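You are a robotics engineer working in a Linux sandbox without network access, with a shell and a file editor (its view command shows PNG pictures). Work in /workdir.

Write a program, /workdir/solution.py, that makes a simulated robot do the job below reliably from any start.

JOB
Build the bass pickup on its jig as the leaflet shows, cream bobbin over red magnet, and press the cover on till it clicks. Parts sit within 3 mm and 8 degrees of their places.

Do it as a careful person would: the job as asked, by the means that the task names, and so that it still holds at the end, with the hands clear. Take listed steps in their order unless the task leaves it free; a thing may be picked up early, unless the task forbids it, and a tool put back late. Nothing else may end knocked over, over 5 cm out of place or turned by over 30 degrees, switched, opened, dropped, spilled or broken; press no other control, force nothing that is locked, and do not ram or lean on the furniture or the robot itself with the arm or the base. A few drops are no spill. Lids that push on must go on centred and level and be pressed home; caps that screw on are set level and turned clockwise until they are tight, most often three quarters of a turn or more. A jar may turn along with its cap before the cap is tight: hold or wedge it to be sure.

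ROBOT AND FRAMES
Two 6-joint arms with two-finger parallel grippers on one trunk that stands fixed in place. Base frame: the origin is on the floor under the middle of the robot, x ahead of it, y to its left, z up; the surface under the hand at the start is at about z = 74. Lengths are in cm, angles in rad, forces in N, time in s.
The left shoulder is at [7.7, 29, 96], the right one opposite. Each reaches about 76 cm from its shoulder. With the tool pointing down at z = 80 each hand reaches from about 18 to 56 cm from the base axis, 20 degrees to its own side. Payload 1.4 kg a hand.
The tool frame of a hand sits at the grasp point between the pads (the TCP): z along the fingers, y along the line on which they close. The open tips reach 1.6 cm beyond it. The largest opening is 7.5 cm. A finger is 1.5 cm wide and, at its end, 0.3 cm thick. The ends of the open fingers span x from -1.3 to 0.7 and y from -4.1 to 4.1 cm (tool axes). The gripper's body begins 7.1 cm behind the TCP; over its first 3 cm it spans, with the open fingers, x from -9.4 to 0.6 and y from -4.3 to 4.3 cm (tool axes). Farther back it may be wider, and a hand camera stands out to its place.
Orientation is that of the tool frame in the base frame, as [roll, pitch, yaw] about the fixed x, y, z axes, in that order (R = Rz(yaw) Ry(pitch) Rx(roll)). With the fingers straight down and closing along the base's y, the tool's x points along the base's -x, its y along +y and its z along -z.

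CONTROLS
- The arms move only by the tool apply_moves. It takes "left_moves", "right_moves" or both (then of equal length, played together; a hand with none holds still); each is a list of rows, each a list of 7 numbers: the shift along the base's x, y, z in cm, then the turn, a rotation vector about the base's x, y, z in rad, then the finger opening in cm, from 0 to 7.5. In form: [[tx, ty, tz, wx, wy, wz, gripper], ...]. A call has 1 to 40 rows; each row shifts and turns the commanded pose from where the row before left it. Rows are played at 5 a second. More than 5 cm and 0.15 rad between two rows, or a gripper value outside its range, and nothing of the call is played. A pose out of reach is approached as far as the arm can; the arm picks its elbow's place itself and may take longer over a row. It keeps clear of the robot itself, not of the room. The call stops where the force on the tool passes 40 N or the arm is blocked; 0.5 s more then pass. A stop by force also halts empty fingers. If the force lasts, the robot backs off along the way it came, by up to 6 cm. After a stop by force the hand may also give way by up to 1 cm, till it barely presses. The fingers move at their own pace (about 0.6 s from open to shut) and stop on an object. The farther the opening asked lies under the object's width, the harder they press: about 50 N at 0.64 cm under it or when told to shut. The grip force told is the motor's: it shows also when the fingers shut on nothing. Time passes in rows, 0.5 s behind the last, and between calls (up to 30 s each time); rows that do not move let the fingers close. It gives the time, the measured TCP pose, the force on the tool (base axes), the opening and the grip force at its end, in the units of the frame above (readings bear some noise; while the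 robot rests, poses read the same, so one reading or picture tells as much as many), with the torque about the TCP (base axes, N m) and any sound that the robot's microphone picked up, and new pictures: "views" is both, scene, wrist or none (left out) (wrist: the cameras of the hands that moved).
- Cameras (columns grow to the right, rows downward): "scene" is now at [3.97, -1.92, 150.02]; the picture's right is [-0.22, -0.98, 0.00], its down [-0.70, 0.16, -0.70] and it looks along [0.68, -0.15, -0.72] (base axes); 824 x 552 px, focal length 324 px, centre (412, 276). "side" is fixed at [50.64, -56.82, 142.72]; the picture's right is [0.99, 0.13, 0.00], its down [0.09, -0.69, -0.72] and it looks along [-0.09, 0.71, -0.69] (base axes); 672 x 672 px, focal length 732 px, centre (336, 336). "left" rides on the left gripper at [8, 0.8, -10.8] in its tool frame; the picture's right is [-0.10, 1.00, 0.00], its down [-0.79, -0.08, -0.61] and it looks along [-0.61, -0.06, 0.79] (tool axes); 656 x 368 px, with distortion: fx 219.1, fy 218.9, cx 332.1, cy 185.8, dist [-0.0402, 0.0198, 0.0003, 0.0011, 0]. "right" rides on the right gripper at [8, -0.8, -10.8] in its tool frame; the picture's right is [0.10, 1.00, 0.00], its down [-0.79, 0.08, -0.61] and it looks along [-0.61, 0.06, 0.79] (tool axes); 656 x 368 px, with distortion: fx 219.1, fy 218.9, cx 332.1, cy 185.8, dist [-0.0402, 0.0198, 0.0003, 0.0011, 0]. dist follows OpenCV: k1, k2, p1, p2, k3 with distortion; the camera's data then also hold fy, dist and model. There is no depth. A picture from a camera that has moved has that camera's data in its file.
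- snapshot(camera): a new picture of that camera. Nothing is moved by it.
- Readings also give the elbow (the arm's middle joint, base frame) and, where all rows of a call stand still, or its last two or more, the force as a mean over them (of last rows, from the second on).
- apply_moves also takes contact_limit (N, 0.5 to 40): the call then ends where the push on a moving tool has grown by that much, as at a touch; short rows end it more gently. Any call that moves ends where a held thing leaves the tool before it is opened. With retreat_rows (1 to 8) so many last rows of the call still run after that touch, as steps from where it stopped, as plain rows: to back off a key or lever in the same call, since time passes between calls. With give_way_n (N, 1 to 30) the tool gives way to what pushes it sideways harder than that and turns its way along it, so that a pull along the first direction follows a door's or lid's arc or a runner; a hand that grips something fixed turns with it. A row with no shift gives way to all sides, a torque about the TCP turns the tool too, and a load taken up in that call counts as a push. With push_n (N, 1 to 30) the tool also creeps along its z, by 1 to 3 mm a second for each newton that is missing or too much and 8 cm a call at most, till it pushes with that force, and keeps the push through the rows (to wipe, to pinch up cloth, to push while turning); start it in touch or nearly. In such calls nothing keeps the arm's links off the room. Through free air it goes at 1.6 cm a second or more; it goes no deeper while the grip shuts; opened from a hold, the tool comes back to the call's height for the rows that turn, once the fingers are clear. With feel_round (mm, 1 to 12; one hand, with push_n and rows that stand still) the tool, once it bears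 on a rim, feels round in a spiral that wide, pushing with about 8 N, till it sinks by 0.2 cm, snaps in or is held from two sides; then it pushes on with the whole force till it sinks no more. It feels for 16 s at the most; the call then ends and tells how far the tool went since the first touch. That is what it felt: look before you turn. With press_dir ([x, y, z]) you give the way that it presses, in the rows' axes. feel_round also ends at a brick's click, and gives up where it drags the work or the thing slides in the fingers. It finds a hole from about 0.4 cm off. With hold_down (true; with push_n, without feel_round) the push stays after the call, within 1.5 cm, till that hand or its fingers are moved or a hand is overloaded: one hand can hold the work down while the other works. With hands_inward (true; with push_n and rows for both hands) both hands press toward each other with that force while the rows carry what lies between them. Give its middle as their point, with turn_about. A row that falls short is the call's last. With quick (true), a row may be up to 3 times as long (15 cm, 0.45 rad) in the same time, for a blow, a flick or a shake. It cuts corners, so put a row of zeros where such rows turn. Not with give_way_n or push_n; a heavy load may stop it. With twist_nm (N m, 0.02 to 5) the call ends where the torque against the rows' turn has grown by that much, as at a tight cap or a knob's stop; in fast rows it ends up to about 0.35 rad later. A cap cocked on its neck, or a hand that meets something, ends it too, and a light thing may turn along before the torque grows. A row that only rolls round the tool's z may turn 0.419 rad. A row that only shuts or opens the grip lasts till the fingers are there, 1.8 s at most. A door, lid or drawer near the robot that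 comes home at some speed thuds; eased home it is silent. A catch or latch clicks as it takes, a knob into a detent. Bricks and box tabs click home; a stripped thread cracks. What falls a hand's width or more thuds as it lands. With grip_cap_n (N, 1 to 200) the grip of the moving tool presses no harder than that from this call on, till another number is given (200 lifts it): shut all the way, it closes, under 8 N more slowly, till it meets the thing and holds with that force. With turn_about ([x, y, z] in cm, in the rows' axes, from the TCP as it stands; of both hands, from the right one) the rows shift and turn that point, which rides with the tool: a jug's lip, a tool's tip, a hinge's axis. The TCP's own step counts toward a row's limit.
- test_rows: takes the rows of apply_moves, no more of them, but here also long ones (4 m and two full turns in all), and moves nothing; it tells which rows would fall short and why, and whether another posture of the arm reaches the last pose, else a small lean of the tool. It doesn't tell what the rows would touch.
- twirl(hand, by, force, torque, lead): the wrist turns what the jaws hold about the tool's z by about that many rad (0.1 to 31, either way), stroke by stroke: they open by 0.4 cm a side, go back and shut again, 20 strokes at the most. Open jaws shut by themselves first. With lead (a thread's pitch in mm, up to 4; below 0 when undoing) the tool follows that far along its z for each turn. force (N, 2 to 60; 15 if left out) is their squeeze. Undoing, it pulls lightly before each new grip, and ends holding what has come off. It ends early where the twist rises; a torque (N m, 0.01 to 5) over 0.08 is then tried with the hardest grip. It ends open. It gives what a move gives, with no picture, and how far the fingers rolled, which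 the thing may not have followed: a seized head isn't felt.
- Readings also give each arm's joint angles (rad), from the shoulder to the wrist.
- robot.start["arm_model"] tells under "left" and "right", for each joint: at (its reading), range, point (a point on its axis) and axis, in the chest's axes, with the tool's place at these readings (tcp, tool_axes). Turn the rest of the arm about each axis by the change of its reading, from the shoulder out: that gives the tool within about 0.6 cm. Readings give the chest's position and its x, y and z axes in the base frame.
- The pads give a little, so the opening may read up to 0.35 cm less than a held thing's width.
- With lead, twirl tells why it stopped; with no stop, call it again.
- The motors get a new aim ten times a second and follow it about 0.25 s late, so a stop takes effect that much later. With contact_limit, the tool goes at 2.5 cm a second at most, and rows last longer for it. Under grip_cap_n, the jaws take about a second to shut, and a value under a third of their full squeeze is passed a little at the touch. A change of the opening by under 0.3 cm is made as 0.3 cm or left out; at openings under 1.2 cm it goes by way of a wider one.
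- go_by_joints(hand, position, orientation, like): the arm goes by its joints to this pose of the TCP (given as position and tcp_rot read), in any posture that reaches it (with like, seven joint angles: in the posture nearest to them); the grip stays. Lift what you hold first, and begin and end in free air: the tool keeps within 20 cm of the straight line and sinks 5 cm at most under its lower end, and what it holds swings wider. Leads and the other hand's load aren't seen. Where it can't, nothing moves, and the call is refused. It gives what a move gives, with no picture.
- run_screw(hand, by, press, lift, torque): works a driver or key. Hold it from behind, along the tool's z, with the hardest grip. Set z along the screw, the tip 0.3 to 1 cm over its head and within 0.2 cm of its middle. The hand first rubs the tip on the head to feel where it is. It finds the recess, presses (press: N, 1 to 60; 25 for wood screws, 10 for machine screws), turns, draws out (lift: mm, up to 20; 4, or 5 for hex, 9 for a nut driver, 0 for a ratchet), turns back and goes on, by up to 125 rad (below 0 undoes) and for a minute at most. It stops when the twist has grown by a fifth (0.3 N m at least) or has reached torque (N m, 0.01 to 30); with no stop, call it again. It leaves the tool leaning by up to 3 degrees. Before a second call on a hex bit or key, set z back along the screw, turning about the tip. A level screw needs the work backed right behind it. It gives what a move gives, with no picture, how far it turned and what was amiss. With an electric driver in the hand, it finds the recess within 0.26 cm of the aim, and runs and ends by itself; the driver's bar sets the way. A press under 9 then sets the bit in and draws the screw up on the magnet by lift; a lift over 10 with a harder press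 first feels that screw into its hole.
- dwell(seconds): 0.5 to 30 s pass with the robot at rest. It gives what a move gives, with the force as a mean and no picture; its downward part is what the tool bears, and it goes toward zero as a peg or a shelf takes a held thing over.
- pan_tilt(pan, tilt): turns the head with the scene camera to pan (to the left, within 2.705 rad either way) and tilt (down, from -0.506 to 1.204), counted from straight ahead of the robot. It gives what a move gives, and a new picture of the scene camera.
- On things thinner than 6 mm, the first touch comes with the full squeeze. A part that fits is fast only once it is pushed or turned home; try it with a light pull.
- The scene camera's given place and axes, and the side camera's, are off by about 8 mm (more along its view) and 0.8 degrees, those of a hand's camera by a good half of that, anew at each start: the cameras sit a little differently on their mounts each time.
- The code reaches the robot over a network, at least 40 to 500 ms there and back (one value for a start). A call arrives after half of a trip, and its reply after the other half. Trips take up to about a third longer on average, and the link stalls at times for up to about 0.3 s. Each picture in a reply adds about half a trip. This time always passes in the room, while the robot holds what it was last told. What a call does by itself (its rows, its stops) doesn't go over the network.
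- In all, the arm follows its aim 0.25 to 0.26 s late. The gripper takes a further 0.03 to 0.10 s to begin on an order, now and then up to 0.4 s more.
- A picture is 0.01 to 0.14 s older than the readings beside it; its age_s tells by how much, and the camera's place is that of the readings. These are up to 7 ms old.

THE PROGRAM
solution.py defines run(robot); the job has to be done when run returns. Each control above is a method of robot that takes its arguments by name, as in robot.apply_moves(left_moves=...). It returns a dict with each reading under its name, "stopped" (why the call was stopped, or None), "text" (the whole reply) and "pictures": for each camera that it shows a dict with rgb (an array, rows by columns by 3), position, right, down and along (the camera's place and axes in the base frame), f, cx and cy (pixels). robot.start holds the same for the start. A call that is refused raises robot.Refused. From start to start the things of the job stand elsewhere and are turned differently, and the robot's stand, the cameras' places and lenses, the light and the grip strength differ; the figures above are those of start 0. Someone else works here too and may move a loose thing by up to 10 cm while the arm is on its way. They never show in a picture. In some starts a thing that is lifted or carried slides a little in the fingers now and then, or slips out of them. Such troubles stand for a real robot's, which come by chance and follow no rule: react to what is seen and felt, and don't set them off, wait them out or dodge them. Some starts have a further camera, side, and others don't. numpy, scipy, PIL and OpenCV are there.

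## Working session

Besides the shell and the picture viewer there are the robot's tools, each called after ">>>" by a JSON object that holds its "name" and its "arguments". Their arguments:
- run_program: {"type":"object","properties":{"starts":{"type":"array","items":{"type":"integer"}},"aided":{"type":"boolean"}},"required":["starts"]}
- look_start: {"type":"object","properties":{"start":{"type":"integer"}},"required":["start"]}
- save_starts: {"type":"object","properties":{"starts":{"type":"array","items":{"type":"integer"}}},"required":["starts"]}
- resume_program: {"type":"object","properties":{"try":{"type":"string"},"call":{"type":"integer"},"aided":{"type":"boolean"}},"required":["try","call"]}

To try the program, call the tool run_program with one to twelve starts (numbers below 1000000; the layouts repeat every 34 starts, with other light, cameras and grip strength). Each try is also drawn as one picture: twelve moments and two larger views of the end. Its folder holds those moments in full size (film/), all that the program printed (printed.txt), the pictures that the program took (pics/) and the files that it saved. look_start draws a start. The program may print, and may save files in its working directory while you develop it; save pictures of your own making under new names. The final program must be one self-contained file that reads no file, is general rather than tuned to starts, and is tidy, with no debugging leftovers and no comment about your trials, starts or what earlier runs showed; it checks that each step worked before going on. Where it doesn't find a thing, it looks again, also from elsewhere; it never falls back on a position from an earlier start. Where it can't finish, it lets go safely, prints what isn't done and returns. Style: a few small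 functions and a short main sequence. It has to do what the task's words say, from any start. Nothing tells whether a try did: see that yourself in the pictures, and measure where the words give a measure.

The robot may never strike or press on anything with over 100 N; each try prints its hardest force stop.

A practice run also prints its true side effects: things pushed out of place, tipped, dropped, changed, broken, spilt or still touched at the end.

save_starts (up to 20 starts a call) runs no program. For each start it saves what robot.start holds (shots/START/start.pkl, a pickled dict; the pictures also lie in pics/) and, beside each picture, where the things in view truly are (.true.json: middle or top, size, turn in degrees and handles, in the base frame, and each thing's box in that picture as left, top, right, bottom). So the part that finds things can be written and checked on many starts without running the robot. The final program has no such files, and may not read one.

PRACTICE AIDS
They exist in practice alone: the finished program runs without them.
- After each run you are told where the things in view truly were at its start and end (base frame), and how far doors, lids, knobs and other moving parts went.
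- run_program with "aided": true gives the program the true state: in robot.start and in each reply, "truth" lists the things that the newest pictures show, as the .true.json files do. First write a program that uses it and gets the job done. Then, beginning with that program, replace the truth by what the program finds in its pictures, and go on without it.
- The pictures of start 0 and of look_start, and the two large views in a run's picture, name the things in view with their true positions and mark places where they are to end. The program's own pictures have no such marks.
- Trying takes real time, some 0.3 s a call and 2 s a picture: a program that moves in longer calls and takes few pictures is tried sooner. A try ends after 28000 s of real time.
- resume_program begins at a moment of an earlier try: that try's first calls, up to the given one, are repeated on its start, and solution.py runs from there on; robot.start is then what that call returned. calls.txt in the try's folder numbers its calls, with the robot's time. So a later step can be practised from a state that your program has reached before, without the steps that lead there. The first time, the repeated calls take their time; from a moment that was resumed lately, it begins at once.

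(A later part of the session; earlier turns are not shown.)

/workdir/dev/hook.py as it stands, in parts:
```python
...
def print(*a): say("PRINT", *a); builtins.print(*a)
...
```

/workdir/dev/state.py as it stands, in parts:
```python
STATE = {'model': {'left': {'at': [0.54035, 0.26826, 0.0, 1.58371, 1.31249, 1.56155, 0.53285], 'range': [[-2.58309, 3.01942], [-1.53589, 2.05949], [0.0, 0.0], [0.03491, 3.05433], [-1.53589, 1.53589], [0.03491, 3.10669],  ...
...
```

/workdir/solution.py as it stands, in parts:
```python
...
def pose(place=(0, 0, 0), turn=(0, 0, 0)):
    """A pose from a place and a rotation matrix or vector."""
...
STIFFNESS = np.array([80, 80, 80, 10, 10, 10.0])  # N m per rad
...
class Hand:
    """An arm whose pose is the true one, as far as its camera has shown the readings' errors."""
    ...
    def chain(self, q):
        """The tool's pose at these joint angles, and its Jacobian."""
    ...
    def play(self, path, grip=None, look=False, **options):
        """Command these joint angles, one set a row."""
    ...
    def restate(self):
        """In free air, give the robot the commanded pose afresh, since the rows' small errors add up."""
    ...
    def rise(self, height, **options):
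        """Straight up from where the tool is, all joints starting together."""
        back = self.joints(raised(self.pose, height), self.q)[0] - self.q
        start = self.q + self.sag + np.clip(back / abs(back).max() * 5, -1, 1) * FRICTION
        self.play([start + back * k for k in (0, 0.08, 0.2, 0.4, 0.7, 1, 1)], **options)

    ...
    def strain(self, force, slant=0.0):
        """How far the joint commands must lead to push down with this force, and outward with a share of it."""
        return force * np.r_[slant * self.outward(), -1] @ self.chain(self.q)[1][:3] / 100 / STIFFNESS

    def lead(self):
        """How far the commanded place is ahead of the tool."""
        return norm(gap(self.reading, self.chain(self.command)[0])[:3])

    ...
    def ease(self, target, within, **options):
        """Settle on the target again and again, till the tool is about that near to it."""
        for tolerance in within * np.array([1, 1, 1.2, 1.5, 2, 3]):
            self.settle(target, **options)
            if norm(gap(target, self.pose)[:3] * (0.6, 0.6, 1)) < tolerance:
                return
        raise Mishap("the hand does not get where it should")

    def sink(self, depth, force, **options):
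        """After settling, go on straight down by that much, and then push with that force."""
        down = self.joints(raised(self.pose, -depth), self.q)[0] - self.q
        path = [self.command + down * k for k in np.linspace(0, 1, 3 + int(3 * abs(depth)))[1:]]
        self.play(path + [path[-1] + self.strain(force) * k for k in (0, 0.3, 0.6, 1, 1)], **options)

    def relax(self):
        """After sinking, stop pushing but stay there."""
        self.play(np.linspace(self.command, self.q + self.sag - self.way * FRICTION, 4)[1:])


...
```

```bash
cd /workdir && cat src/d_job.py
```

```text
# ------------------------------------------------------------------- bench

AHEAD = np.array([46, 3, TABLE])
DECK = block(40, 80, 60, 92.5, x=-1.5)  # the robot's own, from which it keeps the hands
PARKED = np.radians([-10, -13, 107, 79, 90, -9])  # the joint angles that put a hand high up at the robot's side
# Where the right hand stands to see all round the jig: its place from the jig, its yaw and its lean.
SURVEY = [(-2, -12, 8, 90, 33), (-6, -8, 13, 30, 18), (-9, -4, 11, -30, 18)]


def distance(points, T, corners):
    """How far the nearest point stays outside the box with these corners at pose T."""
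    local = apply(inv(T), points)
    return np.maximum(corners.min(0) - local, local - corners.max(0)).max(1).min()


def in_line(camera, T, height):
    """The pose at that height which the camera sees in the same direction as T."""
    return pose((T[:3, 3] - camera) * (height - T[2, 3]) / (T[2, 3] - camera[2])) @ T


def upright(part, T):
    """The roll that brings the z of a part at pose T nearest to up, and its size in the rolled axes."""
    rolls = [spin(0, angle) for angle in (0, 90, 180, 270)] + [spin(1, 90), spin(1, -90)]
    roll = max(rolls, key=lambda turn: (T @ turn)[2, 2])
    return roll, abs(roll[:3, :3].T @ part.size)


def is_dark(hand, cover):
    """Whether the hand sees the cover's colour all over its top, since the bare pickup has much the same edges."""
    top = list(product(1.95 * np.arange(-2, 3), (-1.8, -1.1, 0, 1.1, 1.8), [cover.size[2] / 2]))
    pixels = hand.view.project(apply(hand.sees(cover) @ cover.pose, top))
    return (likeness(hand.view.tints(pixels[None]), "cover") > 0.1).mean() > 0.7


def find_amplifier(view):
    """The boxes that stand for the amplifier, placed by its red chassis; none if that isn't in view."""
    grid, alike = colour_map(view, view.pose, "amplifier", AHEAD + 5 * UP, 45)
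    red = cv2.morphologyEx(np.uint8((alike > 0.6) & (grid[..., 0] < 66)), cv2.MORPH_OPEN, np.ones((4, 4)))
    _, blobs, stats, _ = cv2.connectedComponentsWithStats(red)
    if len(stats) < 2 or stats[1:, 4].max() * CELL ** 2 <= 20:
        return []
    chassis = grid[blobs == 1 + stats[1:, 4].argmax()]
    end = chassis[abs(chassis[:, 1]).argmin(), 1]
    return [(pose((chassis[:, 0].max(), end + np.copysign(16, end), TABLE)), box) for box in BOXES["amplifier"]]


class Bench:
    """What is known of the things on the bench."""

    def __init__(self, robot):
        self.robot = robot
        self.hands = Hand(robot, "left"), Hand(robot, "right")
        self.jig, self.tray, self.rest = (Thing(name, name) for name in ("jig", "tray", "rest"))
        self.parts, self.obstacles, self.surveyed = [], [], None
        plate = self.add("plate", "plate", self.jig, 0, 0, 1.125)
        self.add("red", "magnet", plate, 0, 1.1, 0.425)
        self.add("blue", "magnet", plate, 0, -1.1, 0.425)
        cream = self.add("cream", "bobbin", plate, 0, 1.1, 1.325)
        black = self.add("black", "bobbin", plate, 0, -1.1, 1.325)
        self.poles = [self.add("pole", "pole", bobbin, x, 0, 0.3, -65)
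                      for bobbin, x in product((black, cream), POLE_X[::-1])]
        self.cover = self.add("cover", "cover", plate, 0, 0, 1.175)
        self.things = [self.jig, self.tray, self.rest] + self.parts
        self.jig.fixed = True

    def add(self, name, kind, base, x, y, z, yaw=0):
        part = Thing(name, kind)
        part.base, part.offset = base, level(x, y, z, yaw)
        self.parts.append(part)
        return part

    def room(self, points, *without):
        """How far these points stay from the table and all that stands on it."""
        boxes = [(t.pose, box) for t in self.things if not t.holder and t not in without for box in t.boxes]
        boxes += self.obstacles + [(pose(), DECK)]
        return min(points[:, 2].min() - TABLE, *(distance(points, *box) for box in boxes))

    def effort(self, hand, tool, part=None, room=0.8):
        """How awkward the pose is for the hand; infinite unless it keeps that room from all but the part."""
        return hand.effort(tool) if self.room(apply(tool, hand.bulk()), part) > room else np.inf

    def travel(self, hand, target, **options):
        """Go to the target by the lowest way that is clear."""
        start, (goal, miss) = hand.command - hand.sag, hand.joints(target)
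        if miss > 1.5:
            raise Mishap("the place is out of reach")
        loads = [apply(t.pose, frame_points(*t.size)) for t in self.parts if t.holder is hand]
        points = np.vstack([hand.bulk(), finger_points(hand.opening), *loads])
        ways, low = [], min(hand.pose[2, 3], target[2, 3])
        for height in low + np.array([0, 1.5, 3, 5, 8, 12, 17, 22]):
            tops = [hand.joints(raised(hand.at(q), max(height - hand.at(q)[2, 3], 0)), q)[0] for q in (start, goal)]
            clear = min(self.room(apply(hand.at(q), points)) for q in np.linspace(*tops, 30))
            ways.append((clear, hand.route([start, *tops] + [goal] * 4)))
            if clear > min(1.2 + 0.06 * norm(gap(hand.pose, target)[:3]), 3):
                break
        hand.play(max(ways, key=lambda way: way[0])[1] + hand.sag, **options)

    def park(self, *hands):
        """Out of the head camera's way, and high over everything."""
        for hand in hands:
            rest = hand.at(PARKED)
            if norm(hand.pose[:3, 3] - rest[:3, 3]) > 4:
                self.travel(hand, rest)
                hand.restate()

    def call(self, hand):
        """Make way for this hand."""
        self.park(*(other for other in self.hands if other is not hand))

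    def overview(self, pan=0.0, tilt=1.0):
        self.park(*self.hands)
        return View(self.robot.pan_tilt(pan=pan, tilt=tilt)["pictures"]["scene"])

    def find_fixtures(self, view):
        """The jig with its red side, the tray with its poles, and the amplifier."""
        hulls = []
        for thing in self.jig, self.tray:
            thing.pose, thing.match = find(view, view.pose, thing, AHEAD + thing.size[2] / 2 * UP, 28, hulls)
            hulls.append(apply(inv(view.pose) @ thing.pose, 1.15 * thing.hull))
        labels = [(x, y, 1) for y in (3.7, -3.7) for x in np.linspace(-1.5, 1.5, 9)]
        pixels = view.project(apply(inv(view.pose) @ self.jig.pose, labels))
        redness = view.tints(pixels.reshape(2, -1, 2))[..., 1].mean(1)
        self.jig.pose = self.jig.pose @ spin(2, 180 * (redness[1] > redness[0]))
        sockets = apply(self.tray.pose, list(product((5.4, 1.8, -1.8, -5.4), (1.9, -1.9), [0.925])))
        for pole, socket in zip(self.poles, sorted(sockets, key=lambda p: 2 * p[0] + p[1])):
            pole.pose = level(*socket, heading(self.jig.pose @ pole.offset))
        self.obstacles = find_amplifier(view)

    def find_parts(self, view):
        boxes = [(t.pose, 1.1 * t.hull) for t in self.things if t.fixed and t.kind not in ("jig", "plate")]
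        hulls = [apply(inv(view.pose) @ T, box) for T, box in boxes + self.obstacles]
        for part in self.parts:
            if not part.fixed and part.kind != "pole":
                rise = dict(plate=1.2, magnet=0.3).get(part.kind, 0) + part.size[2] / 2
                part.pose, part.match = find(view, view.pose, part, AHEAD + rise * UP, 28, hulls)

    def find_rests(self, view):
        """The stand under the plate, and the magnets' rest beside it; if that doesn't show, they lie across it."""
        plate, red, blue = self.parts[:3]
        self.obstacles += [(plate.pose, box) for box in BOXES["stand"]]
        hulls = [apply(inv(view.pose) @ thing.pose, 1.15 * thing.hull) for thing in (self.jig, plate)]
        self.rest.pose, score = find(view, view.pose, self.rest, np.r_[plate.pose[:2, 3], TABLE + 0.15], 13, hulls)
        if score < 0.12:
            self.rest.pose = level(*(red.pose + blue.pose)[:2, 3] / 2, TABLE + 0.15, heading(plate.pose))

    def hulls(self, hand, without):
        """The hulls of the hand and of all things but one, in the hand camera's frame."""
        others = [self.jig, self.tray] if without.kind == "cover" else [t for t in self.things if t is not without]
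        hulls = [apply(hand.sees(t) @ t.pose, t.hull) for t in others if t.holder in (None, hand)]
        if without.name == "blue" and without.holder:  # it can't be told from the blue tray behind it
            hulls.append(0.1 * apply(hand.sees(self.tray) @ self.tray.pose, self.tray.hull * (1.1, 1.2, 1.5)))
        return hand.hulls() + hulls

    def landmarks(self, hand, things):
        """The hand's newest picture as a shot of those of the things that stand fast."""
        edges = [carried(t.pose, visible(t, hand.sees(t) @ t.pose, self.hulls(hand, t)))
                 for t in things if t.fixed and t.kind != "magnet"]
        return hand.view, np.vstack(edges), lambda T: inv(T @ hand.eye)

    def orient(self, hand):
        """Correct the hand's pose by the landmarks. False if the picture doesn't show them."""
        usual = hand.bias_cov
        for things, slack, enough in ((self.things, 1, 25), ((self.jig, self.tray), 5, 60)):
            hand.loosen(slack)
            found = fit([self.landmarks(hand, things)], hand.pose, hand.cov)
            hand.view.oriented = found.match > 0.45 and found.seen >= enough
            if hand.view.oriented:
                hand.learn(found.pose, found.cov)
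                return True
        hand.bias_cov = usual
        hand.loosen(1)
        return False

    def orient_roughly(self, hand):
        """The same for a hand that may be some centimetres from where it is read."""
        shot, cov = self.landmarks(hand, self.things), doubt(0.6, 0.6, 0.8, 3, 3, 3)
        fits = [fit([shot], pose((x, y, 0)) @ hand.pose, cov) for x, y in product(np.linspace(-4.5, 4.5, 7), repeat=2)]
        best = max(fits, key=lambda found: found.match * found.seen)
        if best.match > 0.6:
            hand.learn(best.pose, 9 * best.cov)
        return best.match > 0.6

    def sight(self, hand, thing):
        """The hand's view, the way from the thing's frame of reference to the camera's, and what may hide the thing."""
        if hand.view is None:
            hand.hold(look=True)
        if hand.view.oriented is None:
            self.orient(hand)
        return hand.view, hand.sees(thing), self.hulls(hand, thing)

    def look(self, hand, thing, cov):
        """Measure the thing in the hand's picture, about where it is taken to be."""
        sights, wide = [self.sight(hand, thing)], cov + doubt(0.4, 0.4, 0.1, 1, 1, 1)
        return (measure(thing, sights, (thing.pose, cov if hand.view.oriented else wide, 0))
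                or thing.kind != "pole" and measure(thing, sights, (thing.pose, 3 * wide, 0)))

    def search(self, hand, thing, reach):
        """The thing's level pose by its colour in the hand's newest picture, or None."""
        camera = hand.pose @ hand.eye
        guess, score = find(hand.view, camera, thing, thing.pose[:3, 3], reach, hand.hulls())
        return guess @ spin(2, 180 * (guess[:3, 0] @ thing.pose[:3, 0] < 0)) if score > 0.25 else None

    def viewpoint(self, hand, thing, aside=0):
        """The cost and the pose of the hand's best view of the thing from above, or from that far aside."""
        away = thing.pose[:3, 3] - hand.points[1]
        above = level(*thing.pose[:3, 3], np.degrees(np.arctan2(away[1], away[0])))
        best = (np.inf, None)
        for back, turn in product(range(12), (0, 25, -25, 50, -50, 75, -75)):
            cost = 0.5 * back + abs(turn) / 30
            if cost < best[0]:
                place = pose((-back, -aside * hand.sign, 8 + back / 2))
                tool = above @ spin(2, turn) @ place @ attitude(0, 12 + 2 * back)
                best = min(best, (cost + self.effort(hand, tool, room=2), tool), key=first)
        return best

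    def look_from(self, hand, tool, thing):
        self.travel(hand, tool, grip=7.5)
        return self.sight(hand, thing)

    def near_sights(self, hand, part):
        """Call the hand; one that has just let go of the part has a close sight of it."""
        self.call(hand)
        near = part.taken and part.kind != "cover" and norm(hand.pose[:3, 3] - part.pose[:3, 3]) < 6
        return [self.sight(hand, part)] if near else []

    def is_free(self, part, T):
        """Whether the part could be at this pose, without sticking in the jig or the cover."""
        foot = T[None, :3, 3] - (part.size[2] / 2 - 0.3) * UP
        return all(distance(foot, solid.pose, solid.hull) > 0 for solid in (self.jig, self.cover) if solid is not part)

    def guesses(self, part, camera):
        """Options for measuring a part that the camera sees in this direction: at any height, aslant, or seated."""
        seat = part.seats()[0]
        floors = [TABLE, TABLE + 1, TABLE + 2, seat[2, 3] + 0.2 - part.size[2] / 2]
        rolls = dict(magnet=(0, 90), bobbin=(0, 25, -25)).get(part.kind, [0])
        lies = [in_line(camera, part.pose, floor + part.size[2] / 2 + abs(roll) / 300) @ spin(0, roll)
                for floor, roll in product(floors, rolls)]
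        options = [(T, doubt(0.4, 0.4, 0.3, 7, 7, 4), 0.05 * (5 < tilt(T) < 45)) for T in lies]
        options.append((lies[0], doubt(0.4, 0.4, 0.06, 0.2, 0.2, 4), -0.1))
        options = [option for option in options if self.is_free(part, option[0])]
        if part.taken and norm(lies[-1][:2, 3] - seat[:2, 3]) < 1.5:
            options.append((seat, doubt(0.1, 0.1, 0.03, 0.1, 0.1, 0.7), -0.04 if part.kind == "magnet" else -0.1))
        return options

    def spot(self, part, reach=11):
        """Measure a part that may have been moved. False if it isn't about where it is taken to be."""
        hand = min(self.hands, key=lambda h: self.viewpoint(h, part)[0] + 2 * (h.pose[2, 3] > 98))
        cost, above = self.viewpoint(hand, part)
        if cost == np.inf:
            return False
        sights = self.near_sights(hand, part) + [self.look_from(hand, above, part)]
        guess, camera = self.search(hand, part, reach), (hand.pose @ hand.eye)[:3, 3]
        doubtful = guess is None or part.name == "cream"  # shade may hide a colour, and the leaflet is cream too
        part.pose = part.pose if guess is None else guess
        cost, beside = self.viewpoint(hand, part, 10)
        if part.kind == "magnet" and len(sights) == 1 and cost < np.inf:
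            sights.append(self.look_from(hand, beside, part))
            self.look(hand, self.rest, doubt(0.4, 0.4, 0, 0, 0, 3))
        options = self.guesses(part, camera)
        if not options or not measure(part, sights, *options) or doubtful and part.match < 0.5:
            return False
        roll = upright(part, part.pose)[0]
        if 0.5 < tilt(part.pose @ roll) < 4:
            flat = level(*part.pose[:3, 3], heading(part.pose)) @ inv(roll)
            measure(part, sights, (flat, doubt(0.2, 0.2, 0.2, 0.2, 0.2, 2), 0))
        return part is not self.cover or is_dark(hand, part)

    def survey(self, pole):
        """Sights of the jig and all round it."""
        hand = self.hands[1]
        sights = self.near_sights(hand, pole)
        self.surveyed = [self.look_from(hand, pose(self.jig.pose[:3, 3] + place) @ attitude(yaw, lean), pole)
                         for *place, yaw, lean in SURVEY]
        return self.surveyed + sights

    def surface(self):
        """A grid of the places about the jig at which a pole may come to lie."""
        grid = level_grid(np.r_[0.7 * self.jig.pose[:2, 3] + 0.3 * self.tray.pose[:2, 3], TABLE + 0.5], 22)
        for thing in self.things:
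            if thing.fixed and thing.kind != "pole":
                over = (abs(apply(inv(thing.pose), grid)[..., :2]) < thing.size[:2] / 2).all(-1)
                grid[over, 2] = thing.pose[2, 3] + thing.size[2] / 2 + 0.5
        return grid

    def changes(self, grid, old, new):
        """How much the bench has changed at each point of the grid, but for the cover's place."""
        rim = block(*self.cover.size[:2] + 0.5, -1, 1)
        masked = [(view, frame, hulls + [0.8 * apply(frame @ self.cover.pose, rim)]) for view, frame, hulls in old]
        return differences(grid, masked, new)

    def spot_pole(self, pole, sights):
        """Measure a pole: in a free hole or socket, or wherever the bench has changed since it stood in the tray."""
        (socket, old), grid, seat = pole.before, self.surface(), pole.seats()[0]
        change = self.changes(grid, old, sights)

        def away(T):
            return norm(grid[..., :2] - T[:2, 3], axis=-1)

        def odds(T):
            changed = change.flat[away(T).argmin()]
            return 2 * (0.12 - changed if T is socket else changed)

        nests = [p.seats()[0] for p in self.poles if not p.fixed] + [p.before[0] for p in self.poles if p.before]
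        nests += [raised(seat, 0.4), raised(seat, 0.8)]
        options = [(T, doubt(0.06, 0.06, 0.1, 1, 1, 0), -odds(T) - 0.05) for T in nests if odds(T) > 0.05]
        enough = 0.3 if norm(pole.pose[:3, 3] - seat[:3, 3]) < 0.9 else 0.42  # less where it was let go in its hole
        if options and measure(pole, sights, *options) and pole.match > enough:
            return True
        change[away(socket) < 1.2] *= 0.5
        stand = spin(2, heading(seat))
        lies = [(raised(stand, 0.4), doubt(0.3, 0.3, 0.03, 0.1, 0.1, 0), 0),
                (stand, doubt(0.3, 0.3, 0.2, 12, 12, 0), 0.08)]
        lies += [(spin(2, yaw) @ spin(1, 90), doubt(0.25, 0.25, 0.08, 3, 3, 8), 0) for yaw in range(0, 180, 20)]
        for _ in range(3):
            place = pose(grid.reshape(-1, 3)[change.argmax()])
            options += [(place @ T, cov, handicap - odds(place)) for T, cov, handicap in lies]
            change[away(place) < 0.8] = 0
        return measure(pole, sights, *options)

    def locate_pole(self, pole):
        """Note how the bench looks while the pole is in the tray; after that, find it. Any free hole may be its own."""
        if pole.before is None:
            pole.before = pole.pose, self.surveyed or self.survey(pole)
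        elif not self.spot_pole(pole, self.survey(pole)):
            raise Mishap("it is nowhere to be seen")
        for other in self.poles:
            if not other.fixed and norm(other.seats()[0][:3, 3] - pole.pose[:3, 3]) < 0.4:
                pole.base, pole.offset, other.base, other.offset = other.base, other.offset, pole.base, pole.offset

    def locate(self, part):
        """Look for the part where it was last seen, then all over the bench, and on the jig."""
        if part.kind == "pole":
            return self.locate_pole(part)
        if self.spot(part):
            return
        for pan in (0, 0.35, -0.35):
            self.find_parts(self.overview(pan))
            if self.spot(part):
                return
        part.pose = part.seats()[0]
        if not (part.taken and self.spot(part, 2)):
            raise Mishap("it is nowhere to be seen")

    def calibrate(self, hand):
        """Find how the camera sits on the hand from the fingers, and the hand's errors from the jig."""
        self.call(hand)
        found, place = False, pose(self.jig.pose[:3, 3] + (-7, 7 * hand.sign, 12))
        for k, (yaw, lean) in enumerate([(-10, 15), (40, 10), (-70, 25)]):
            self.travel(hand, place @ attitude(yaw * hand.sign, lean), look=True)
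            if k == 0:
                fingers = (hand.view, finger_edges(hand.opening), inv)
                hand.eye = fit([fingers], hand.eye, doubt(0.4, 0.4, 0.55, 0.4, 0.4, 0.4)).pose
            found = (found or self.orient_roughly(hand)) and (self.orient(hand) or found)
        return found

    def measure_tray(self, hand):
        before = self.tray.pose
        self.tray.fixed = self.look(hand, self.tray, doubt(0.5, 0.5, 0, 0, 0, 3))
        for pole in self.poles:
            pole.pose = self.tray.pose @ inv(before) @ pole.pose
        return self.tray.fixed
```

```bash
cd /workdir && for r in runs/02[0-9]_start* runs/03[0-9]_start*; do [ -f $r/trace.txt ] && echo "$r $(grep -E '\] press (cover|MISHAP)' $r/trace.txt | sed 's/.*press //' | tr '\n' ';' | cut -c1-160)"; done | awk 'NF>1' | tail -90
```

```text
runs/022_start43 cover (True, [0.7, -0.3, -0.7]);
runs/023_start44 cover (True, [-0.6, 0.2, -1.2]);
runs/023_start47 MISHAP stopped in row 2 (left hand): the arm was blocked (hand on something outside); the commanded pose is now the measured one;cover (True, [-0.7, -0.6, -2.5]
runs/023_start48 cover (True, [-0.9, -0.4, -1.4]);
runs/023_start49 cover (True, [0.7, -0.9, -0.3]);
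runs/024_start47 MISHAP stopped in row 2 (left hand): the arm was blocked (hand on something outside); the commanded pose is now the measured one;
runs/024_start51 MISHAP stopped in row 2 (right hand): the arm was blocked (hand on something outside); the commanded pose is now the measured one;MISHAP stopped in row 2 (right
runs/024_start52 MISHAP stopped in row 2 (left hand): the arm was blocked (hand on something outside); the commanded pose is now the measured one;
runs/024_start53 cover (True, [-0.2, -0.6, -0.2]);
runs/024_start55 MISHAP stopped in row 2 (right hand): the arm was blocked (hand on something outside); the commanded pose is now the measured one;MISHAP stopped in row 2 (right
runs/024_start56 MISHAP stopped in row 2 (left hand): the arm was blocked (hand on something outside); the commanded pose is now the measured one;MISHAP stopped in row 2 (left h
runs/024_start57 cover (True, [1.4, -1.4, -1.5]);
runs/024_start58 cover (True, [0.6, -0.9, -0.7]);
runs/024_start59 MISHAP stopped in row 2 (left hand): the arm was blocked (hand on something outside); the commanded pose is now the measured one;MISHAP stopped in row 2 (left h
runs/027_start51 cover (True, ('l', 21.8, 10.5));
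runs/027_start54 cover (True, ('l', 21.6, 10.4));
runs/027_start55 cover (True, ('l', 21.9, 11.1));
runs/027_start56 cover (True, ('l', 21.4, 11.2));
runs/027_start59 cover (True, ('l', 22.4, 10.6));
runs/027_start60 cover (True, ('l', 22.0, 10.6));
runs/027_start61 cover (True, ('l', 19.5, 10.6));
runs/027_start62 cover (True, ('l', 20.0, 10.5));
runs/027_start63 cover (True, ('l', 20.2, 10.7));
runs/027_start64 cover (True, ('l', 22.5, 10.5));
runs/028_start61 cover (True, ('r', 21.5, 10.4));
runs/028_start65 cover (True, ('l', 21.2, 10.2));
runs/028_start66 cover (True, ('l', 21.5, 10.5));
runs/028_start67 cover (True, ('l', 22.6, 10.4));
runs/028_start69 cover (True, ('l', 19.8, 10.5));
runs/028_start70 cover (True, ('l', 21.2, 10.4));
runs/028_start71 cover (True, ('l', 24.4, 11.5));
runs/028_start73 cover (True, ('l', 21.3, 11.1));
runs/028_start74 cover (True, ('l', 21.6, 10.4));
runs/028_start75 cover (True, ('l', 19.2, 10.4));
runs/030_start68 cover (True, ('l', 22.2, 10.3));
runs/030_start76 cover (True, ('l', 23.1, 10.9));
runs/030_start77 cover (True, ('l', 20.1, 9.7));
runs/030_start78 cover (True, ('l', 23.0, 10.4));
runs/030_start79 cover (True, ('l', 20.0, 10.7));
runs/031_start72 cover (True, ('l', 22.9, 11.2));
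runs/031_start80 cover (True, ('l', 19.0, 9.6));
runs/031_start81 cover (True, ('l', 22.2, 11.7));
runs/031_start82 cover (True, ('l', 23.2, 11.2));
runs/031_start84 cover (True, ('l', 21.0, 10.9));
runs/031_start85 cover (True, ('l', 20.7, 10.4));
runs/031_start86 cover (True, ('l', 22.8, 12.1));
runs/031_start87 cover (True, ('l', 19.9, 10.5));
runs/031_start89 MISHAP stopped in row 1 (left hand): the arm was blocked (hand on something outside); the commanded pose is now the measured one;cover (True, ('l', 19.1, 8.1));
runs/031_start90 cover (True, ('l', 20.7, 10.4));
runs/032_start100 cover (True, ('l', 23.2, 11.6));
runs/032_start83 cover (True, ('l', 21.5, 11.2));
runs/032_start88 cover (True, ('l', 24.1, 11.2));
runs/032_start91 cover (True, ('l', 21.9, 10.2));
runs/032_start92 cover (True, ('l', 20.6, 10.3));
runs/032_start93 cover (True, ('l', 22.2, 11.2));
runs/032_start94 cover (True, ('l', 21.1, 9.8));
runs/032_start95 cover (True, ('l', 20.7, 10.7));
runs/032_start97 cover (True, ('l', 21.7, 10.6));
runs/032_start98 cover (True, ('l', 20.1, 10.3));
runs/032_start99 cover (True, ('l', 22.0, 10.2));
runs/033_start101 cover (True, ('l', 21.1, 10.3));
runs/033_start102 cover (True, ('l', 21.5, 10.3));
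runs/033_start103 cover (True, ('l', 19.7, 10.6));
runs/033_start104 cover (True, ('l', 22.5, 10.5));
runs/033_start105 cover (True, ('l', 23.3, 11.2));
runs/033_start106 cover (True, ('l', 21.4, 10.4));
runs/033_start107 cover (True, ('l', 20.5, 11.2));
runs/033_start108 cover (True, ('l', 18.9, 9.9));
runs/033_start109 MISHAP stopped in row 2 (left hand): the arm was blocked (hand on something outside); the commanded pose is now the measured one;cover (True, ('l', 22.3, 9.1));
runs/033_start110 cover (True, ('l', 21.0, 9.8));
runs/033_start111 cover (True, ('l', 18.9, 9.8));
runs/033_start96 cover (True, ('l', 22.7, 10.8));
runs/034_start112 cover (True, ('l', 20.5, 10.3));
runs/034_start113 cover (True, ('l', 22.2, 11.4));
runs/034_start114 cover (True, ('l', 20.9, 10.7));
runs/034_start115 cover (True, ('l', 19.4, 10.9));
runs/034_start116 cover (True, ('r', 20.9, 10.0));
runs/034_start117 cover (True, ('l', 22.7, 11.3));
runs/034_start118 cover (True, ('l', 18.9, 11.0));
runs/034_start119 cover (True, ('l', 18.0, 9.8));
runs/034_start120 cover (True, ('l', 20.6, 11.0));
runs/034_start121 cover (True, ('l', 20.8, 11.1));
runs/034_start122 cover (True, ('l', 18.7, 9.9));
runs/034_start123 cover (True, ('l', 20.9, 10.8));
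runs/035_start114 cover (True, ('l', 22.0, 10.7));
runs/035_start115 cover (True, ('l', 22.7, 12.5));
runs/035_start123 cover (True, ('l', 18.9, 10.5));
runs/035_start124 cover (True, ('l', 18.3, 9.3));
runs/037_start206 cover (True, ('l', 22.1, 10.4));
runs/037_start209 cover (True, ('l', 19.9, 11.3));
```

```bash
cd /workdir && cat runs/036_start206/printed.txt; ls runs/036_start206; sed -n '395,470p' runs/036_start206/calls.txt | cut -c1-170
```

```text
pressing the cover: stopped in row 2 (left hand): the arm was blocked (hand on something outside); the commanded pose is now the measured one
pressing the cover: stopped in row 2 (left hand): the arm was blocked (hand on something outside); the commanded pose is now the measured one
pressing the cover: stopped in row 2 (left hand): the arm was blocked (hand on something outside); the commanded pose is now the measured one
The pickup is built and its cover has clicked.
calls.txt
film
film.png
pics
printed.txt
solution.py
395 1071.6 s apply_moves
396 1073.8 s apply_moves
397 1077.6 s apply_moves
398 1081.0 s apply_moves
399 1084.2 s apply_moves
400 1087.6 s apply_moves
401 1090.7 s apply_moves
402 1092.3 s apply_moves
403 1093.6 s apply_moves
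404 1095.8 s apply_moves
405 1100.0 s apply_moves
406 1101.0 s apply_moves
407 1105.0 s apply_moves
408 1108.3 s apply_moves
409 1110.9 s apply_moves
410 1112.0 s apply_moves
411 1113.2 s apply_moves
412 1114.3 s apply_moves
413 1115.5 s apply_moves
414 1116.6 s apply_moves
415 1117.8 s apply_moves
416 1119.0 s apply_moves
417 1120.1 s apply_moves
418 1121.2 s apply_moves
419 1122.4 s apply_moves
420 1123.6 s apply_moves
421 1124.7 s apply_moves
422 1126.2 s apply_moves
423 1128.4 s apply_moves
424 1129.3 s go_by_joints
425 1132.8 s apply_moves
426 1133.7 s apply_moves
427 1137.6 s apply_moves
428 1141.0 s apply_moves
429 1144.1 s apply_moves
430 1146.7 s apply_moves
431 1147.8 s apply_moves
432 1149.0 s apply_moves
433 1150.1 s apply_moves
434 1151.3 s apply_moves
435 1152.4 s apply_moves
436 1153.6 s apply_moves
437 1154.7 s apply_moves
438 1155.8 s apply_moves
439 1157.0 s apply_moves
440 1158.2 s apply_moves
441 1159.3 s apply_moves
442 1160.5 s apply_moves
443 1161.6 s apply_moves
444 1163.2 s apply_moves
445 1165.3 s apply_moves
446 1166.3 s go_by_joints
447 1170.2 s apply_moves
448 1171.1 s apply_moves
449 1175.1 s apply_moves
450 1178.5 s apply_moves
451 1181.7 s apply_moves
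452 1184.3 s apply_moves
453 1185.4 s apply_moves
454 1186.6 s apply_moves
455 1187.7 s apply_moves
456 1188.9 s apply_moves
457 1190.0 s apply_moves
458 1191.2 s apply_moves
459 1192.3 s apply_moves
460 1193.5 s apply_moves
461 1194.6 s apply_moves
462 1196.0 s apply_moves
463 1197.1 s apply_moves
464 1198.3 s apply_moves
465 1199.9 s apply_moves
466 1202.1 s apply_moves
467 1203.0 s go_by_joints
468 1208.3 s apply_moves
469 1209.3 s go_by_joints
```

```bash
cd /workdir && wc runs/038_start206/solution.py && tail -c 1500 runs/038_start206/solution.py; cat runs/038_start206/printed.txt | cut -c1-300 | head -30; wc -c dev/state.py; tail -c 900 dev/state.py
```

```text
 11  54 436 runs/038_start206/solution.py
import numpy as np
from PIL import Image
def run(robot):
    s = robot.start
    print({k: s[k] for k in s if k.startswith("left_")})
    for cam in ("left", "scene", "side"):
        try:
            r = robot.snapshot(camera=cam)
            print(cam, [(t["name"], t["centre"], t["yaw"], t["tilt"]) for t in r.get("truth", []) if "cover" in t["name"] or "plate" in t["name"]])
        except robot.Refused as e:
            print(e)
{'left_position': [53.11, -0.75, 79.51], 'left_tcp_rot': [3.126, 0.51, -3.14], 'left_wrist_force': [-7.6, 4.5, 26.8], 'left_torque': [0.0, -0.01, -0.01], 'left_opening': 0.0, 'left_grasp_force': 41.8, 'left_joint angles': [0.627, 1.08, 0.0, 0.949, 0.695, 1.876, 0.569], 'left_elbow': [26.49, 15.22, 1
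left [('brass base plate', [53.5, -1.0, 76.8], -90.0, 0), ('bass pickup cover', [53.6, -1.0, 77.5], -90.0, 3)]
scene [('brass base plate', [53.5, -1.0, 76.8], -90.0, 0), ('bass pickup cover', [53.6, -1.0, 77.5], -90.0, 3)]
side [('brass base plate', [53.5, -1.0, 76.8], -90.0, 0), ('bass pickup cover', [53.6, -1.0, 77.5], -90.0, 3)]
19974 dev/state.py
 77.35145517008698], [0.0, 0.0, 0.0, 1.0]], None, False]]}
def restore(robot):
    r = robot.pan_tilt(pan=0, tilt=1.0)
    class R: start = dict(r, arm_model=STATE["model"], pictures={s: r["pictures"]["scene"] for s in ("left", "right")}, **{"chest position": STATE["chest"]})
    b = Bench(R); b.robot = robot
    for h in b.hands:
        x = STATE["hands"][h.side]; h.robot = robot
        h.eye, h.bias, h.bias_cov, h.sag = (np.array(x[k]) for k in ("eye", "bias", "bias_cov", "sag"))
        h.read(r); h.command = h.q + h.sag; h.grip = min(h.opening, 7.5)
    for t, (n, k, p, hd, fx) in zip(b.things, STATE["things"]):
        t.pose, t.fixed, t.holder, t.match = np.array(p), fx, hd and b.hands[hd == "right"], 0.6
        if t.holder: t.holder.grip = 0
    b.obstacles = [(b.jig.pose @ inv(level(53.5, -1, 75, 90)) @ pose((52.4, 41, TABLE)), box) for box in BOXES["amplifier"]]
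    return b
```

```bash
cd /workdir && sed -n 1,110p src/b_vision.py | head -0; grep -n "cover" src/a_geom.py src/b_vision.py | cut -c1-220; sed -n '/def cover_/,/^$/p' src/*.py | head -40
```

```text
src/a_geom.py:178:             magnet=(7.2, 1.2, 0.6), bobbin=(8.6, 2.1, 1.2), cover=(9.15, 4.83, 2.1), pole=(0.95, 0.95, 1.8))
src/a_geom.py:195:    cover=[outline(9.15, 4.83, 1.05, 0.77), outline(9.15, 4.83, -1.05, 0.77, face=-UP)]
src/b_vision.py:8:               black=(-0.55, -0.24, -0.4), cover=(-0.8, -0.28, -0.41), amplifier=(-0.55, 0.36, -0.36))
src/b_vision.py:11:FAINT = dict(pole=0.22, cover=0.27)  # the least match of things whose edges show poorly
src/b_vision.py:128:    rise = 0 if thing.kind in ("magnet", "cover") else thing.size[2] / 2
```

```bash
cd /workdir && cat > dev/x7.py <<'EOF'

TRIALS = [(0, 0, 0.45)]
def tr(robot):
    r = robot.snapshot(camera="left")
    return [(t["centre"], t["yaw"], t["tilt"]) for t in r.get("truth", []) if "cover" in t["name"]]
def run(robot):
    r = robot.snapshot(camera="left")
    class R: start = dict(robot.start, arm_model=STATE["model"], pictures={s: r["pictures"]["left"] for s in ("left", "right")}, **{"chest position": STATE["chest"]})
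    h = Hand(R, "left"); h.robot = robot; h.grip = 0
    p0 = h.pose
    print("start", p0[:3, 3].round(2), tr(robot))
    h.restate()
    for dx, dy, slant in TRIALS:
        h.ease(pose((dx, dy, 0)) @ p0, 0.15)
        h.sink(0.8, 2)
        print("trial", dx, dy, slant, h.pose[:3, 3].round(2), tr(robot))
        try:
            for pushed in range(2, 30, 2):
                h.play([h.command + h.strain(2, slant * (pushed >= 10))] * 2)
                print("  ", pushed + 2, h.reply["left_wrist_force"], round(float(h.lead()), 1), h.pose[:3, 3].round(2), tr(robot) if pushed % 4 == 0 or h.clicked else "", h.clicked)
                if h.clicked or h.lead() > 13.5: break
            h.relax()
        except Mishap as e:
            print("  mishap", str(e)[:60], h.clicked)
        h.rise(2.5); h.restate()
        print("after", tr(robot))
        if h.clicked: break
EOF
cat src/*.py dev/state.py dev/x7.py > solution.py; python3 -m py_compile solution.py && echo ok
```

```text
ok
```

>>> {"name": "resume_program", "arguments": {"try": "036_start206", "call": 408, "aided": true}}

```text
start 206: the program crashed; ended at 1141 s after 30 calls; force stops 0; side effects: none; picture: runs/039_start206/film.png
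truly, at the start (base frame, cm): brass base plate middle [44.0, 14.2, 76.0], turned -90.0 degrees; red bar magnet middle [49.2, 16.3, 74.3], turned -95.0 degrees; cream bobbin middle [38.5, -0.5, 74.6], turned -112.0 degrees; blue bar magnet middle [55.3, 13.8, 75.2], turned -92.0 degrees; black bobbin middle [44.7, -8.1, 74.6], turned -81.0 degrees; pole piece middle [48.6, -14.1, 75.5], turned -90.0 degrees; pole piece middle [48.6, -17.9, 75.5], turned -90.0 degrees; pole piece middle [52.2, -14.1, 75.5], turned -90.0 degrees; pole piece middle [52.2, -17.9, 75.5], turned -90.0 degrees; pole piece middle [55.8, -14.1, 75.5], turned -90.0 degrees; pole piece middle [55.8, -17.9, 75.5], turned -90.0 degrees; pole piece middle [59.4, -14.1, 75.5], turned -90.0 degrees; pole piece middle [59.4, -17.9, 75.5], turned -90.0 degrees; bass pickup cover middle [60.7, 15.8, 75.0], turned -97.0 degrees; thumb nut middle [42.1, 48.1, 89.7], turned -90.0 degrees; valve cage middle [42.1, 38.0, 86.0], turned -90.0 degrees
truly, at the end (base frame, cm): brass base plate middle [53.5, -1.0, 76.8], turned -90.0 degrees; red bar magnet middle [52.5, -1.2, 76.5], turned 90.0 degrees; cream bobbin middle [52.5, -1.0, 77.4], turned -90.0 degrees; blue bar magnet middle [54.7, -1.1, 76.5], turned -90.0 degrees; black bobbin middle [54.6, -1.0, 77.4], turned -90.0 degrees; pole piece middle [54.7, 0.0, 77.7], turned -100.0 degrees; pole piece middle [54.7, 1.9, 77.7], turned -90.0 degrees; pole piece middle [54.6, -3.9, 77.7], turned -84.0 degrees; pole piece middle [54.7, -2.0, 77.7], turned -91.0 degrees; pole piece middle [52.5, -0.1, 77.7], turned -93.0 degrees; pole piece middle [52.5, 1.9, 77.7], turned -90.0 degrees; pole piece middle [52.5, -3.9, 77.7], turned -90.0 degrees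; pole piece middle [52.4, -2.0, 77.7], turned -91.0 degrees; bass pickup cover middle [53.5, -1.0, 77.3], turned -91.0 degrees; leaflet middle [78.3, 4.9, 87.3], turned -88.0 degrees; flannel middle [35.5, -53.4, 76.0], its own corners [[31.9, -41.4, 74.2], [35.3, -52.5, 74.1], [46.6, -61.9, 75.8], [30.9, -51.9, 74.2]], 24% lying open
truly, parts that move: amplifier tone knob turns from -135 (shut) to 135 (open) degrees: -135 at the start, -135 to -135 on the way, -135 at the end
start [53.33 -0.64 80.66] [([53.5, -1.0, 77.6], -90.0, 3)]
trial 0 0 0.45 [53.3  -0.68 80.04] [([53.5, -1.0, 77.6], -90.0, 3)]
   4 [-2.3, 2.4, 5.4] 3.7 [53.26 -0.68 80.  ]  False
   6 [-0.3, -0.1, 9.4] 4.9 [53.22 -0.68 79.94] [([53.5, -1.0, 77.6], -90.0, 3)] False
   8 [-1.6, 1.1, 12.2] 6.1 [53.17 -0.7  79.86]  False
   10 [-3.5, 0.4, 10.7] 7.3 [53.15 -0.69 79.82] [([53.5, -1.0, 77.5], -90.0, 3)] False
   12 [-3.1, 1.4, 15.8] 8.0 [53.15 -0.72 79.8 ]  False
   14 [-3.2, 1.1, 15.5] 8.7 [53.14 -0.74 79.77] [([53.6, -1.0, 77.5], -90.0, 3)] False
   16 [-2.8, 1.1, 17.7] 9.3 [53.12 -0.74 79.73]  False
   18 [-3.4, 1.7, 20.9] 10.0 [53.12 -0.75 79.7 ] [([53.6, -1.0, 77.5], -90.0, 3)] False
   20 [-7.1, 3.7, 22.6] 10.6 [53.12 -0.73 79.62]  False
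   22 [-7.9, 3.6, 23.7] 11.3 [53.12 -0.74 79.59] [([53.6, -1.0, 77.5], -90.0, 3)] False
   24 [-6.7, 4.0, 25.2] 12.0 [53.11 -0.76 79.57]  False
   26 [-7.8, 3.3, 27.5] 12.7 [53.07 -0.74 79.5 ] [([53.6, -1.0, 77.5], -90.0, 3)] False
   28 [-6.9, 4.2, 29.0] 12.8 [52.88 -0.6  78.98]  False
   30 [0.3, -1.9, 5.4] 14.5 [53.38 -0.82 79.79] [([53.5, -1.0, 77.3], -91.0, 0)] True
Traceback (most recent call last):
  File "solution.py", line 1460, in run
    h.rise(2.5); h.restate()
    ~~~~~~^^^^^
  File "solution.py", line 620, in rise
    self.play([start + back * k for k in (0, 0.08, 0.2, 0.4, 0.7, 1, 1)], **options)
    ~~~~~~~~~^^^^^^^^^^^^^^^^^^^^^^^^^^^^^^^^^^^^^^^^^^^^^^^^^^^^^^^^^^^^^^^^^^^^^^^
  File "solution.py", line 591, in play
    raise Mishap(self.reply["stopped"] or "out of reach")
<run_path>.Mishap: out of reach
```

```bash
cd /workdir && cat > dev/x7.py <<'EOF'

def tr(robot):
    r = robot.snapshot(camera="left")
    return [(t["centre"], t["yaw"], t["tilt"]) for t in r.get("truth", []) if "cover" in t["name"]]
def shove(h, f):
    return np.asarray(f) @ h.chain(h.q)[1][:3] / 100 / STIFFNESS
def run(robot):
    r = robot.snapshot(camera="left")
    class R: start = dict(robot.start, arm_model=STATE["model"], pictures={s: r["pictures"]["left"] for s in ("left", "right")}, **{"chest position": STATE["chest"]})
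    h = Hand(R, "left"); h.robot = robot; h.grip = 0
    p0 = h.pose
    print("start", p0[:3, 3].round(2), tr(robot))
    h.restate()
    h.ease(p0, 0.15)
    h.sink(0.8, 2)
    h.play([h.command + h.strain(2)] * 2)
    base = h.command
    for size in (2, 4, 6):
        for a in (180, 90, 0, 270):
            f = size * np.array([np.cos(np.radians(a)), np.sin(np.radians(a)), 0])
            h.play([base + shove(h, f)] * 2)
            print("  ", size, a, h.reply["left_wrist_force"], round(float(h.lead()), 1), h.pose[:3, 3].round(2), tr(robot), h.clicked)
    h.relax()
    h.rise(2.5); h.restate()
    print("after", tr(robot))
EOF
cat src/*.py dev/state.py dev/x7.py > solution.py; python3 -m py_compile solution.py && echo ok
```

```text
ok
```

>>> {"name": "resume_program", "arguments": {"try": "036_start206", "call": 408, "aided": true}}

```text
start 206: the program ran to its end; ended at 1144 s after 35 calls; force stops 0; side effects: none; picture: runs/040_start206/film.png
truly, at the start (base frame, cm): brass base plate middle [44.0, 14.2, 76.0], turned -90.0 degrees; red bar magnet middle [49.2, 16.3, 74.3], turned -95.0 degrees; cream bobbin middle [38.5, -0.5, 74.6], turned -112.0 degrees; blue bar magnet middle [55.3, 13.8, 75.2], turned -92.0 degrees; black bobbin middle [44.7, -8.1, 74.6], turned -81.0 degrees; pole piece middle [48.6, -14.1, 75.5], turned -90.0 degrees; pole piece middle [48.6, -17.9, 75.5], turned -90.0 degrees; pole piece middle [52.2, -14.1, 75.5], turned -90.0 degrees; pole piece middle [52.2, -17.9, 75.5], turned -90.0 degrees; pole piece middle [55.8, -14.1, 75.5], turned -90.0 degrees; pole piece middle [55.8, -17.9, 75.5], turned -90.0 degrees; pole piece middle [59.4, -14.1, 75.5], turned -90.0 degrees; pole piece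 middle [59.4, -17.9, 75.5], turned -90.0 degrees; bass pickup cover middle [60.7, 15.8, 75.0], turned -97.0 degrees; thumb nut middle [42.1, 48.1, 89.7], turned -90.0 degrees; valve cage middle [42.1, 38.0, 86.0], turned -90.0 degrees
truly, at the end (base frame, cm): brass base plate middle [53.5, -1.0, 76.8], turned -90.0 degrees; pole piece middle [54.6, -0.1, 77.7], turned -101.0 degrees; pole piece middle [54.6, 1.9, 77.8], turned -90.0 degrees; pole piece middle [54.5, -4.0, 77.7], turned -88.0 degrees; pole piece middle [54.5, -2.1, 77.7], turned -102.0 degrees; pole piece middle [52.4, -0.1, 77.7], turned -92.0 degrees; pole piece middle [52.4, 1.9, 77.7], turned -90.0 degrees; pole piece middle [52.3, -4.0, 77.7], turned -90.0 degrees; pole piece middle [52.4, -2.0, 77.7], turned -91.0 degrees; bass pickup cover middle [53.5, -1.1, 77.4], turned -92.0 degrees; leaflet middle [78.3, 4.9, 87.3], turned -88.0 degrees; flannel middle [35.5, -53.4, 76.0], its own corners [[31.9, -41.4, 74.2], [35.3, -52.5, 74.1], [46.6, -61.9, 75.8], [30.9, -51.9, 74.2]], 24% lying open; rectifier valve middle [42.1, 32.0, 82.6], turned -90.0 degrees; amplifier tone knob middle [37.6, 32.2, 77.5], turned to -135.0 degrees (shut -135.0, open 135.0); amplifier chassis middle [45.3, 38.0, 82.2], turned -90.0 degrees; new valve middle [42.1, 38.0, 83.1], turned -90.0 degrees
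truly, parts that move: amplifier tone knob turns from -135 (shut) to 135 (open) degrees: -135 at the start, -135 to -135 on the way, -135 at the end
start [53.33 -0.64 80.66] [([53.5, -1.0, 77.6], -90.0, 3)]
   2 180 [-1.5, 0.5, 6.3] 4.7 [53.16 -0.88 79.96] [([53.5, -1.0, 77.6], -90.0, 3)] False
   2 90 [-1.1, -2.0, 7.6] 4.6 [53.34 -0.64 79.98] [([53.5, -1.0, 77.6], -90.0, 3)] False
   2 0 [-2.2, -1.1, 6.8] 2.9 [53.42 -0.72 80.02] [([53.6, -1.0, 77.6], -90.0, 3)] False
   2 270 [-1.5, 0.6, 5.9] 3.2 [53.15 -1.09 80.  ] [([53.5, -1.0, 77.6], -90.0, 3)] False
   4 180 [1.0, -0.2, 6.7] 5.8 [52.94 -1.   79.97] [([53.5, -1.0, 77.6], -90.0, 4)] False
   4 90 [-0.8, -4.4, 8.3] 5.6 [53.35 -0.47 79.99] [([53.5, -1.0, 77.6], -90.0, 4)] False
   4 0 [-1.0, 0.5, 1.1] 2.1 [54.41 -0.59 79.87] [([53.6, -1.0, 77.4], -89.0, 0)] False
   4 270 [2.2, 1.3, 6.4] 3.5 [54.02 -1.17 79.85] [([53.5, -1.1, 77.4], -90.0, 0)] False
   6 180 [4.3, -0.1, 5.1] 7.3 [53.48 -0.86 79.75] [([53.4, -1.0, 77.4], -90.0, 0)] False
   6 90 [0.3, -4.7, 6.4] 6.5 [ 5.397e+01 -5.000e-02  7.980e+01] [([53.5, -0.9, 77.4], -89.0, 0)] False
   6 0 [-1.0, -0.1, 1.6] 1.5 [55.46 -0.59 79.91] [([53.6, -1.0, 77.4], -89.0, 0)] False
   6 270 [0.4, 1.0, 4.1] 3.4 [54.19 -2.89 79.88] [([53.5, -1.1, 77.4], -92.0, 0)] False
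after [([53.5, -1.1, 77.4], -92.0, 0)]
```

```bash
cd /workdir && cat > dev/x7.py <<'EOF'

TRIALS = [(-1.6, 0, 8), (0, 2, 8), (0, -2, 8), (1.6, 0, 8)]
def tr(robot):
    r = robot.snapshot(camera="left")
    return [(t["centre"], t["yaw"], t["tilt"]) for t in r.get("truth", []) if "cover" in t["name"]]
def run(robot):
    r = robot.snapshot(camera="left")
    class R: start = dict(robot.start, arm_model=STATE["model"], pictures={s: r["pictures"]["left"] for s in ("left", "right")}, **{"chest position": STATE["chest"]})
    h = Hand(R, "left"); h.robot = robot; h.grip = 0
    p0 = h.pose
    print("start", p0[:3, 3].round(2), tr(robot))
    h.restate()
    for dx, dy, force in TRIALS:
        h.ease(pose((dx, dy, 0)) @ p0, 0.15)
        h.sink(0.8, 2)
        print("trial", dx, dy, h.pose[:3, 3].round(2), tr(robot))
        for pushed in range(2, force, 2):
            h.play([h.command + h.strain(2)] * 2)
        print("  ", pushed + 2, h.reply["left_wrist_force"], round(float(h.lead()), 1), h.pose[:3, 3].round(2), tr(robot), h.clicked)
        h.relax()
        h.rise(2.5); h.restate()
        print("after", tr(robot))
EOF
cat src/*.py dev/state.py dev/x7.py > solution.py; python3 -m py_compile solution.py && echo ok; grep -E "press|push" runs/031_start89/trace.txt | cut -c1-150 | head -20;  grep -E "press|push" runs/033_start109/trace.txt | cut -c1-150 | head -20
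```

```text
ok
[399 984s] press MISHAP stopped in row 1 (left hand): the arm was blocked (hand on something outside); the commanded pose is now the measured one
[399 984s] PRINT pressing the cover: stopped in row 1 (left hand): the arm was blocked (hand on something outside); the commanded pose is now the meas
[417 1018s] press cover (True, ('l', 19.1, 8.1))
[404 999s] press MISHAP stopped in row 2 (left hand): the arm was blocked (hand on something outside); the commanded pose is now the measured one
[404 999s] PRINT pressing the cover: stopped in row 2 (left hand): the arm was blocked (hand on something outside); the commanded pose is now the meas
[424 1034s] press cover (True, ('l', 22.3, 9.1))
```

>>> {"name": "resume_program", "arguments": {"try": "036_start206", "call": 408, "aided": true}}

```text
start 206: the program ran to its end; ended at 1185 s after 52 calls; force stops 0; side effects: none; picture: runs/041_start206/film.png
truly, at the start (base frame, cm): brass base plate middle [44.0, 14.2, 76.0], turned -90.0 degrees; red bar magnet middle [49.2, 16.3, 74.3], turned -95.0 degrees; cream bobbin middle [38.5, -0.5, 74.6], turned -112.0 degrees; blue bar magnet middle [55.3, 13.8, 75.2], turned -92.0 degrees; black bobbin middle [44.7, -8.1, 74.6], turned -81.0 degrees; pole piece middle [48.6, -14.1, 75.5], turned -90.0 degrees; pole piece middle [48.6, -17.9, 75.5], turned -90.0 degrees; pole piece middle [52.2, -14.1, 75.5], turned -90.0 degrees; pole piece middle [52.2, -17.9, 75.5], turned -90.0 degrees; pole piece middle [55.8, -14.1, 75.5], turned -90.0 degrees; pole piece middle [55.8, -17.9, 75.5], turned -90.0 degrees; pole piece middle [59.4, -14.1, 75.5], turned -90.0 degrees; pole piece middle [59.4, -17.9, 75.5], turned -90.0 degrees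; bass pickup cover middle [60.7, 15.8, 75.0], turned -97.0 degrees; thumb nut middle [42.1, 48.1, 89.7], turned -90.0 degrees; valve cage middle [42.1, 38.0, 86.0], turned -90.0 degrees
truly, at the end (base frame, cm): brass base plate middle [53.5, -1.0, 76.8], turned -90.0 degrees; pole piece middle [54.7, -0.1, 77.7], turned -100.0 degrees; pole piece middle [54.7, 1.9, 77.7], turned -90.0 degrees; pole piece middle [54.6, -4.0, 77.7], turned -88.0 degrees; pole piece middle [54.7, -2.0, 77.7], turned -91.0 degrees; pole piece middle [52.5, -0.1, 77.7], turned -93.0 degrees; pole piece middle [52.5, 1.9, 77.7], turned -90.0 degrees; pole piece middle [52.4, -4.0, 77.7], turned -90.0 degrees; pole piece middle [52.4, -2.0, 77.7], turned -91.0 degrees; bass pickup cover middle [53.6, -1.0, 77.4], turned -90.0 degrees; leaflet middle [78.3, 4.9, 87.3], turned -88.0 degrees; flannel middle [35.5, -53.4, 76.0], its own corners [[31.9, -41.4, 74.2], [35.3, -52.5, 74.1], [46.6, -61.9, 75.8], [30.9, -51.9, 74.2]], 24% lying open; rectifier valve middle [42.1, 32.0, 82.6], turned -90.0 degrees; amplifier tone knob middle [37.6, 32.2, 77.5], turned to -135.0 degrees (shut -135.0, open 135.0); amplifier chassis middle [45.3, 38.0, 82.2], turned -90.0 degrees; new valve middle [42.1, 38.0, 83.1], turned -90.0 degrees
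truly, parts that move: amplifier tone knob turns from -135 (shut) to 135 (open) degrees: -135 at the start, -135 to -135 on the way, -135 at the end
start [53.33 -0.64 80.66] [([53.5, -1.0, 77.6], -90.0, 3)]
trial -1.6 0 [51.71 -0.53 79.88] [([53.6, -1.1, 77.4], -90.0, 0)]
   8 [-2.9, 1.3, 10.8] 5.8 [51.61 -0.49 79.71] [([53.6, -1.0, 77.4], -90.0, 0)] False
after [([53.6, -1.0, 77.4], -90.0, 0)]
trial 0 2 [53.38  1.32 79.88] [([53.6, -1.0, 77.4], -90.0, 0)]
   8 [-1.9, 1.1, 10.3] 5.9 [53.27  1.34 79.72] [([53.6, -1.0, 77.4], -90.0, 0)] False
after [([53.6, -1.0, 77.4], -91.0, 0)]
trial 0 -2 [53.48 -2.78 79.95] [([53.6, -1.0, 77.4], -91.0, 0)]
   8 [-2.9, 1.6, 9.2] 6.0 [53.38 -2.79 79.71] [([53.6, -1.0, 77.4], -91.0, 1)] False
after [([53.5, -1.0, 77.4], -90.0, 0)]
trial 1.6 0 [55.02 -0.62 79.89] [([53.6, -1.0, 77.4], -90.0, 0)]
   8 [0.5, -1.2, 11.0] 6.2 [54.9  -0.6  79.75] [([53.6, -1.0, 77.4], -90.0, 0)] False
after [([53.6, -1.0, 77.4], -90.0, 0)]
```

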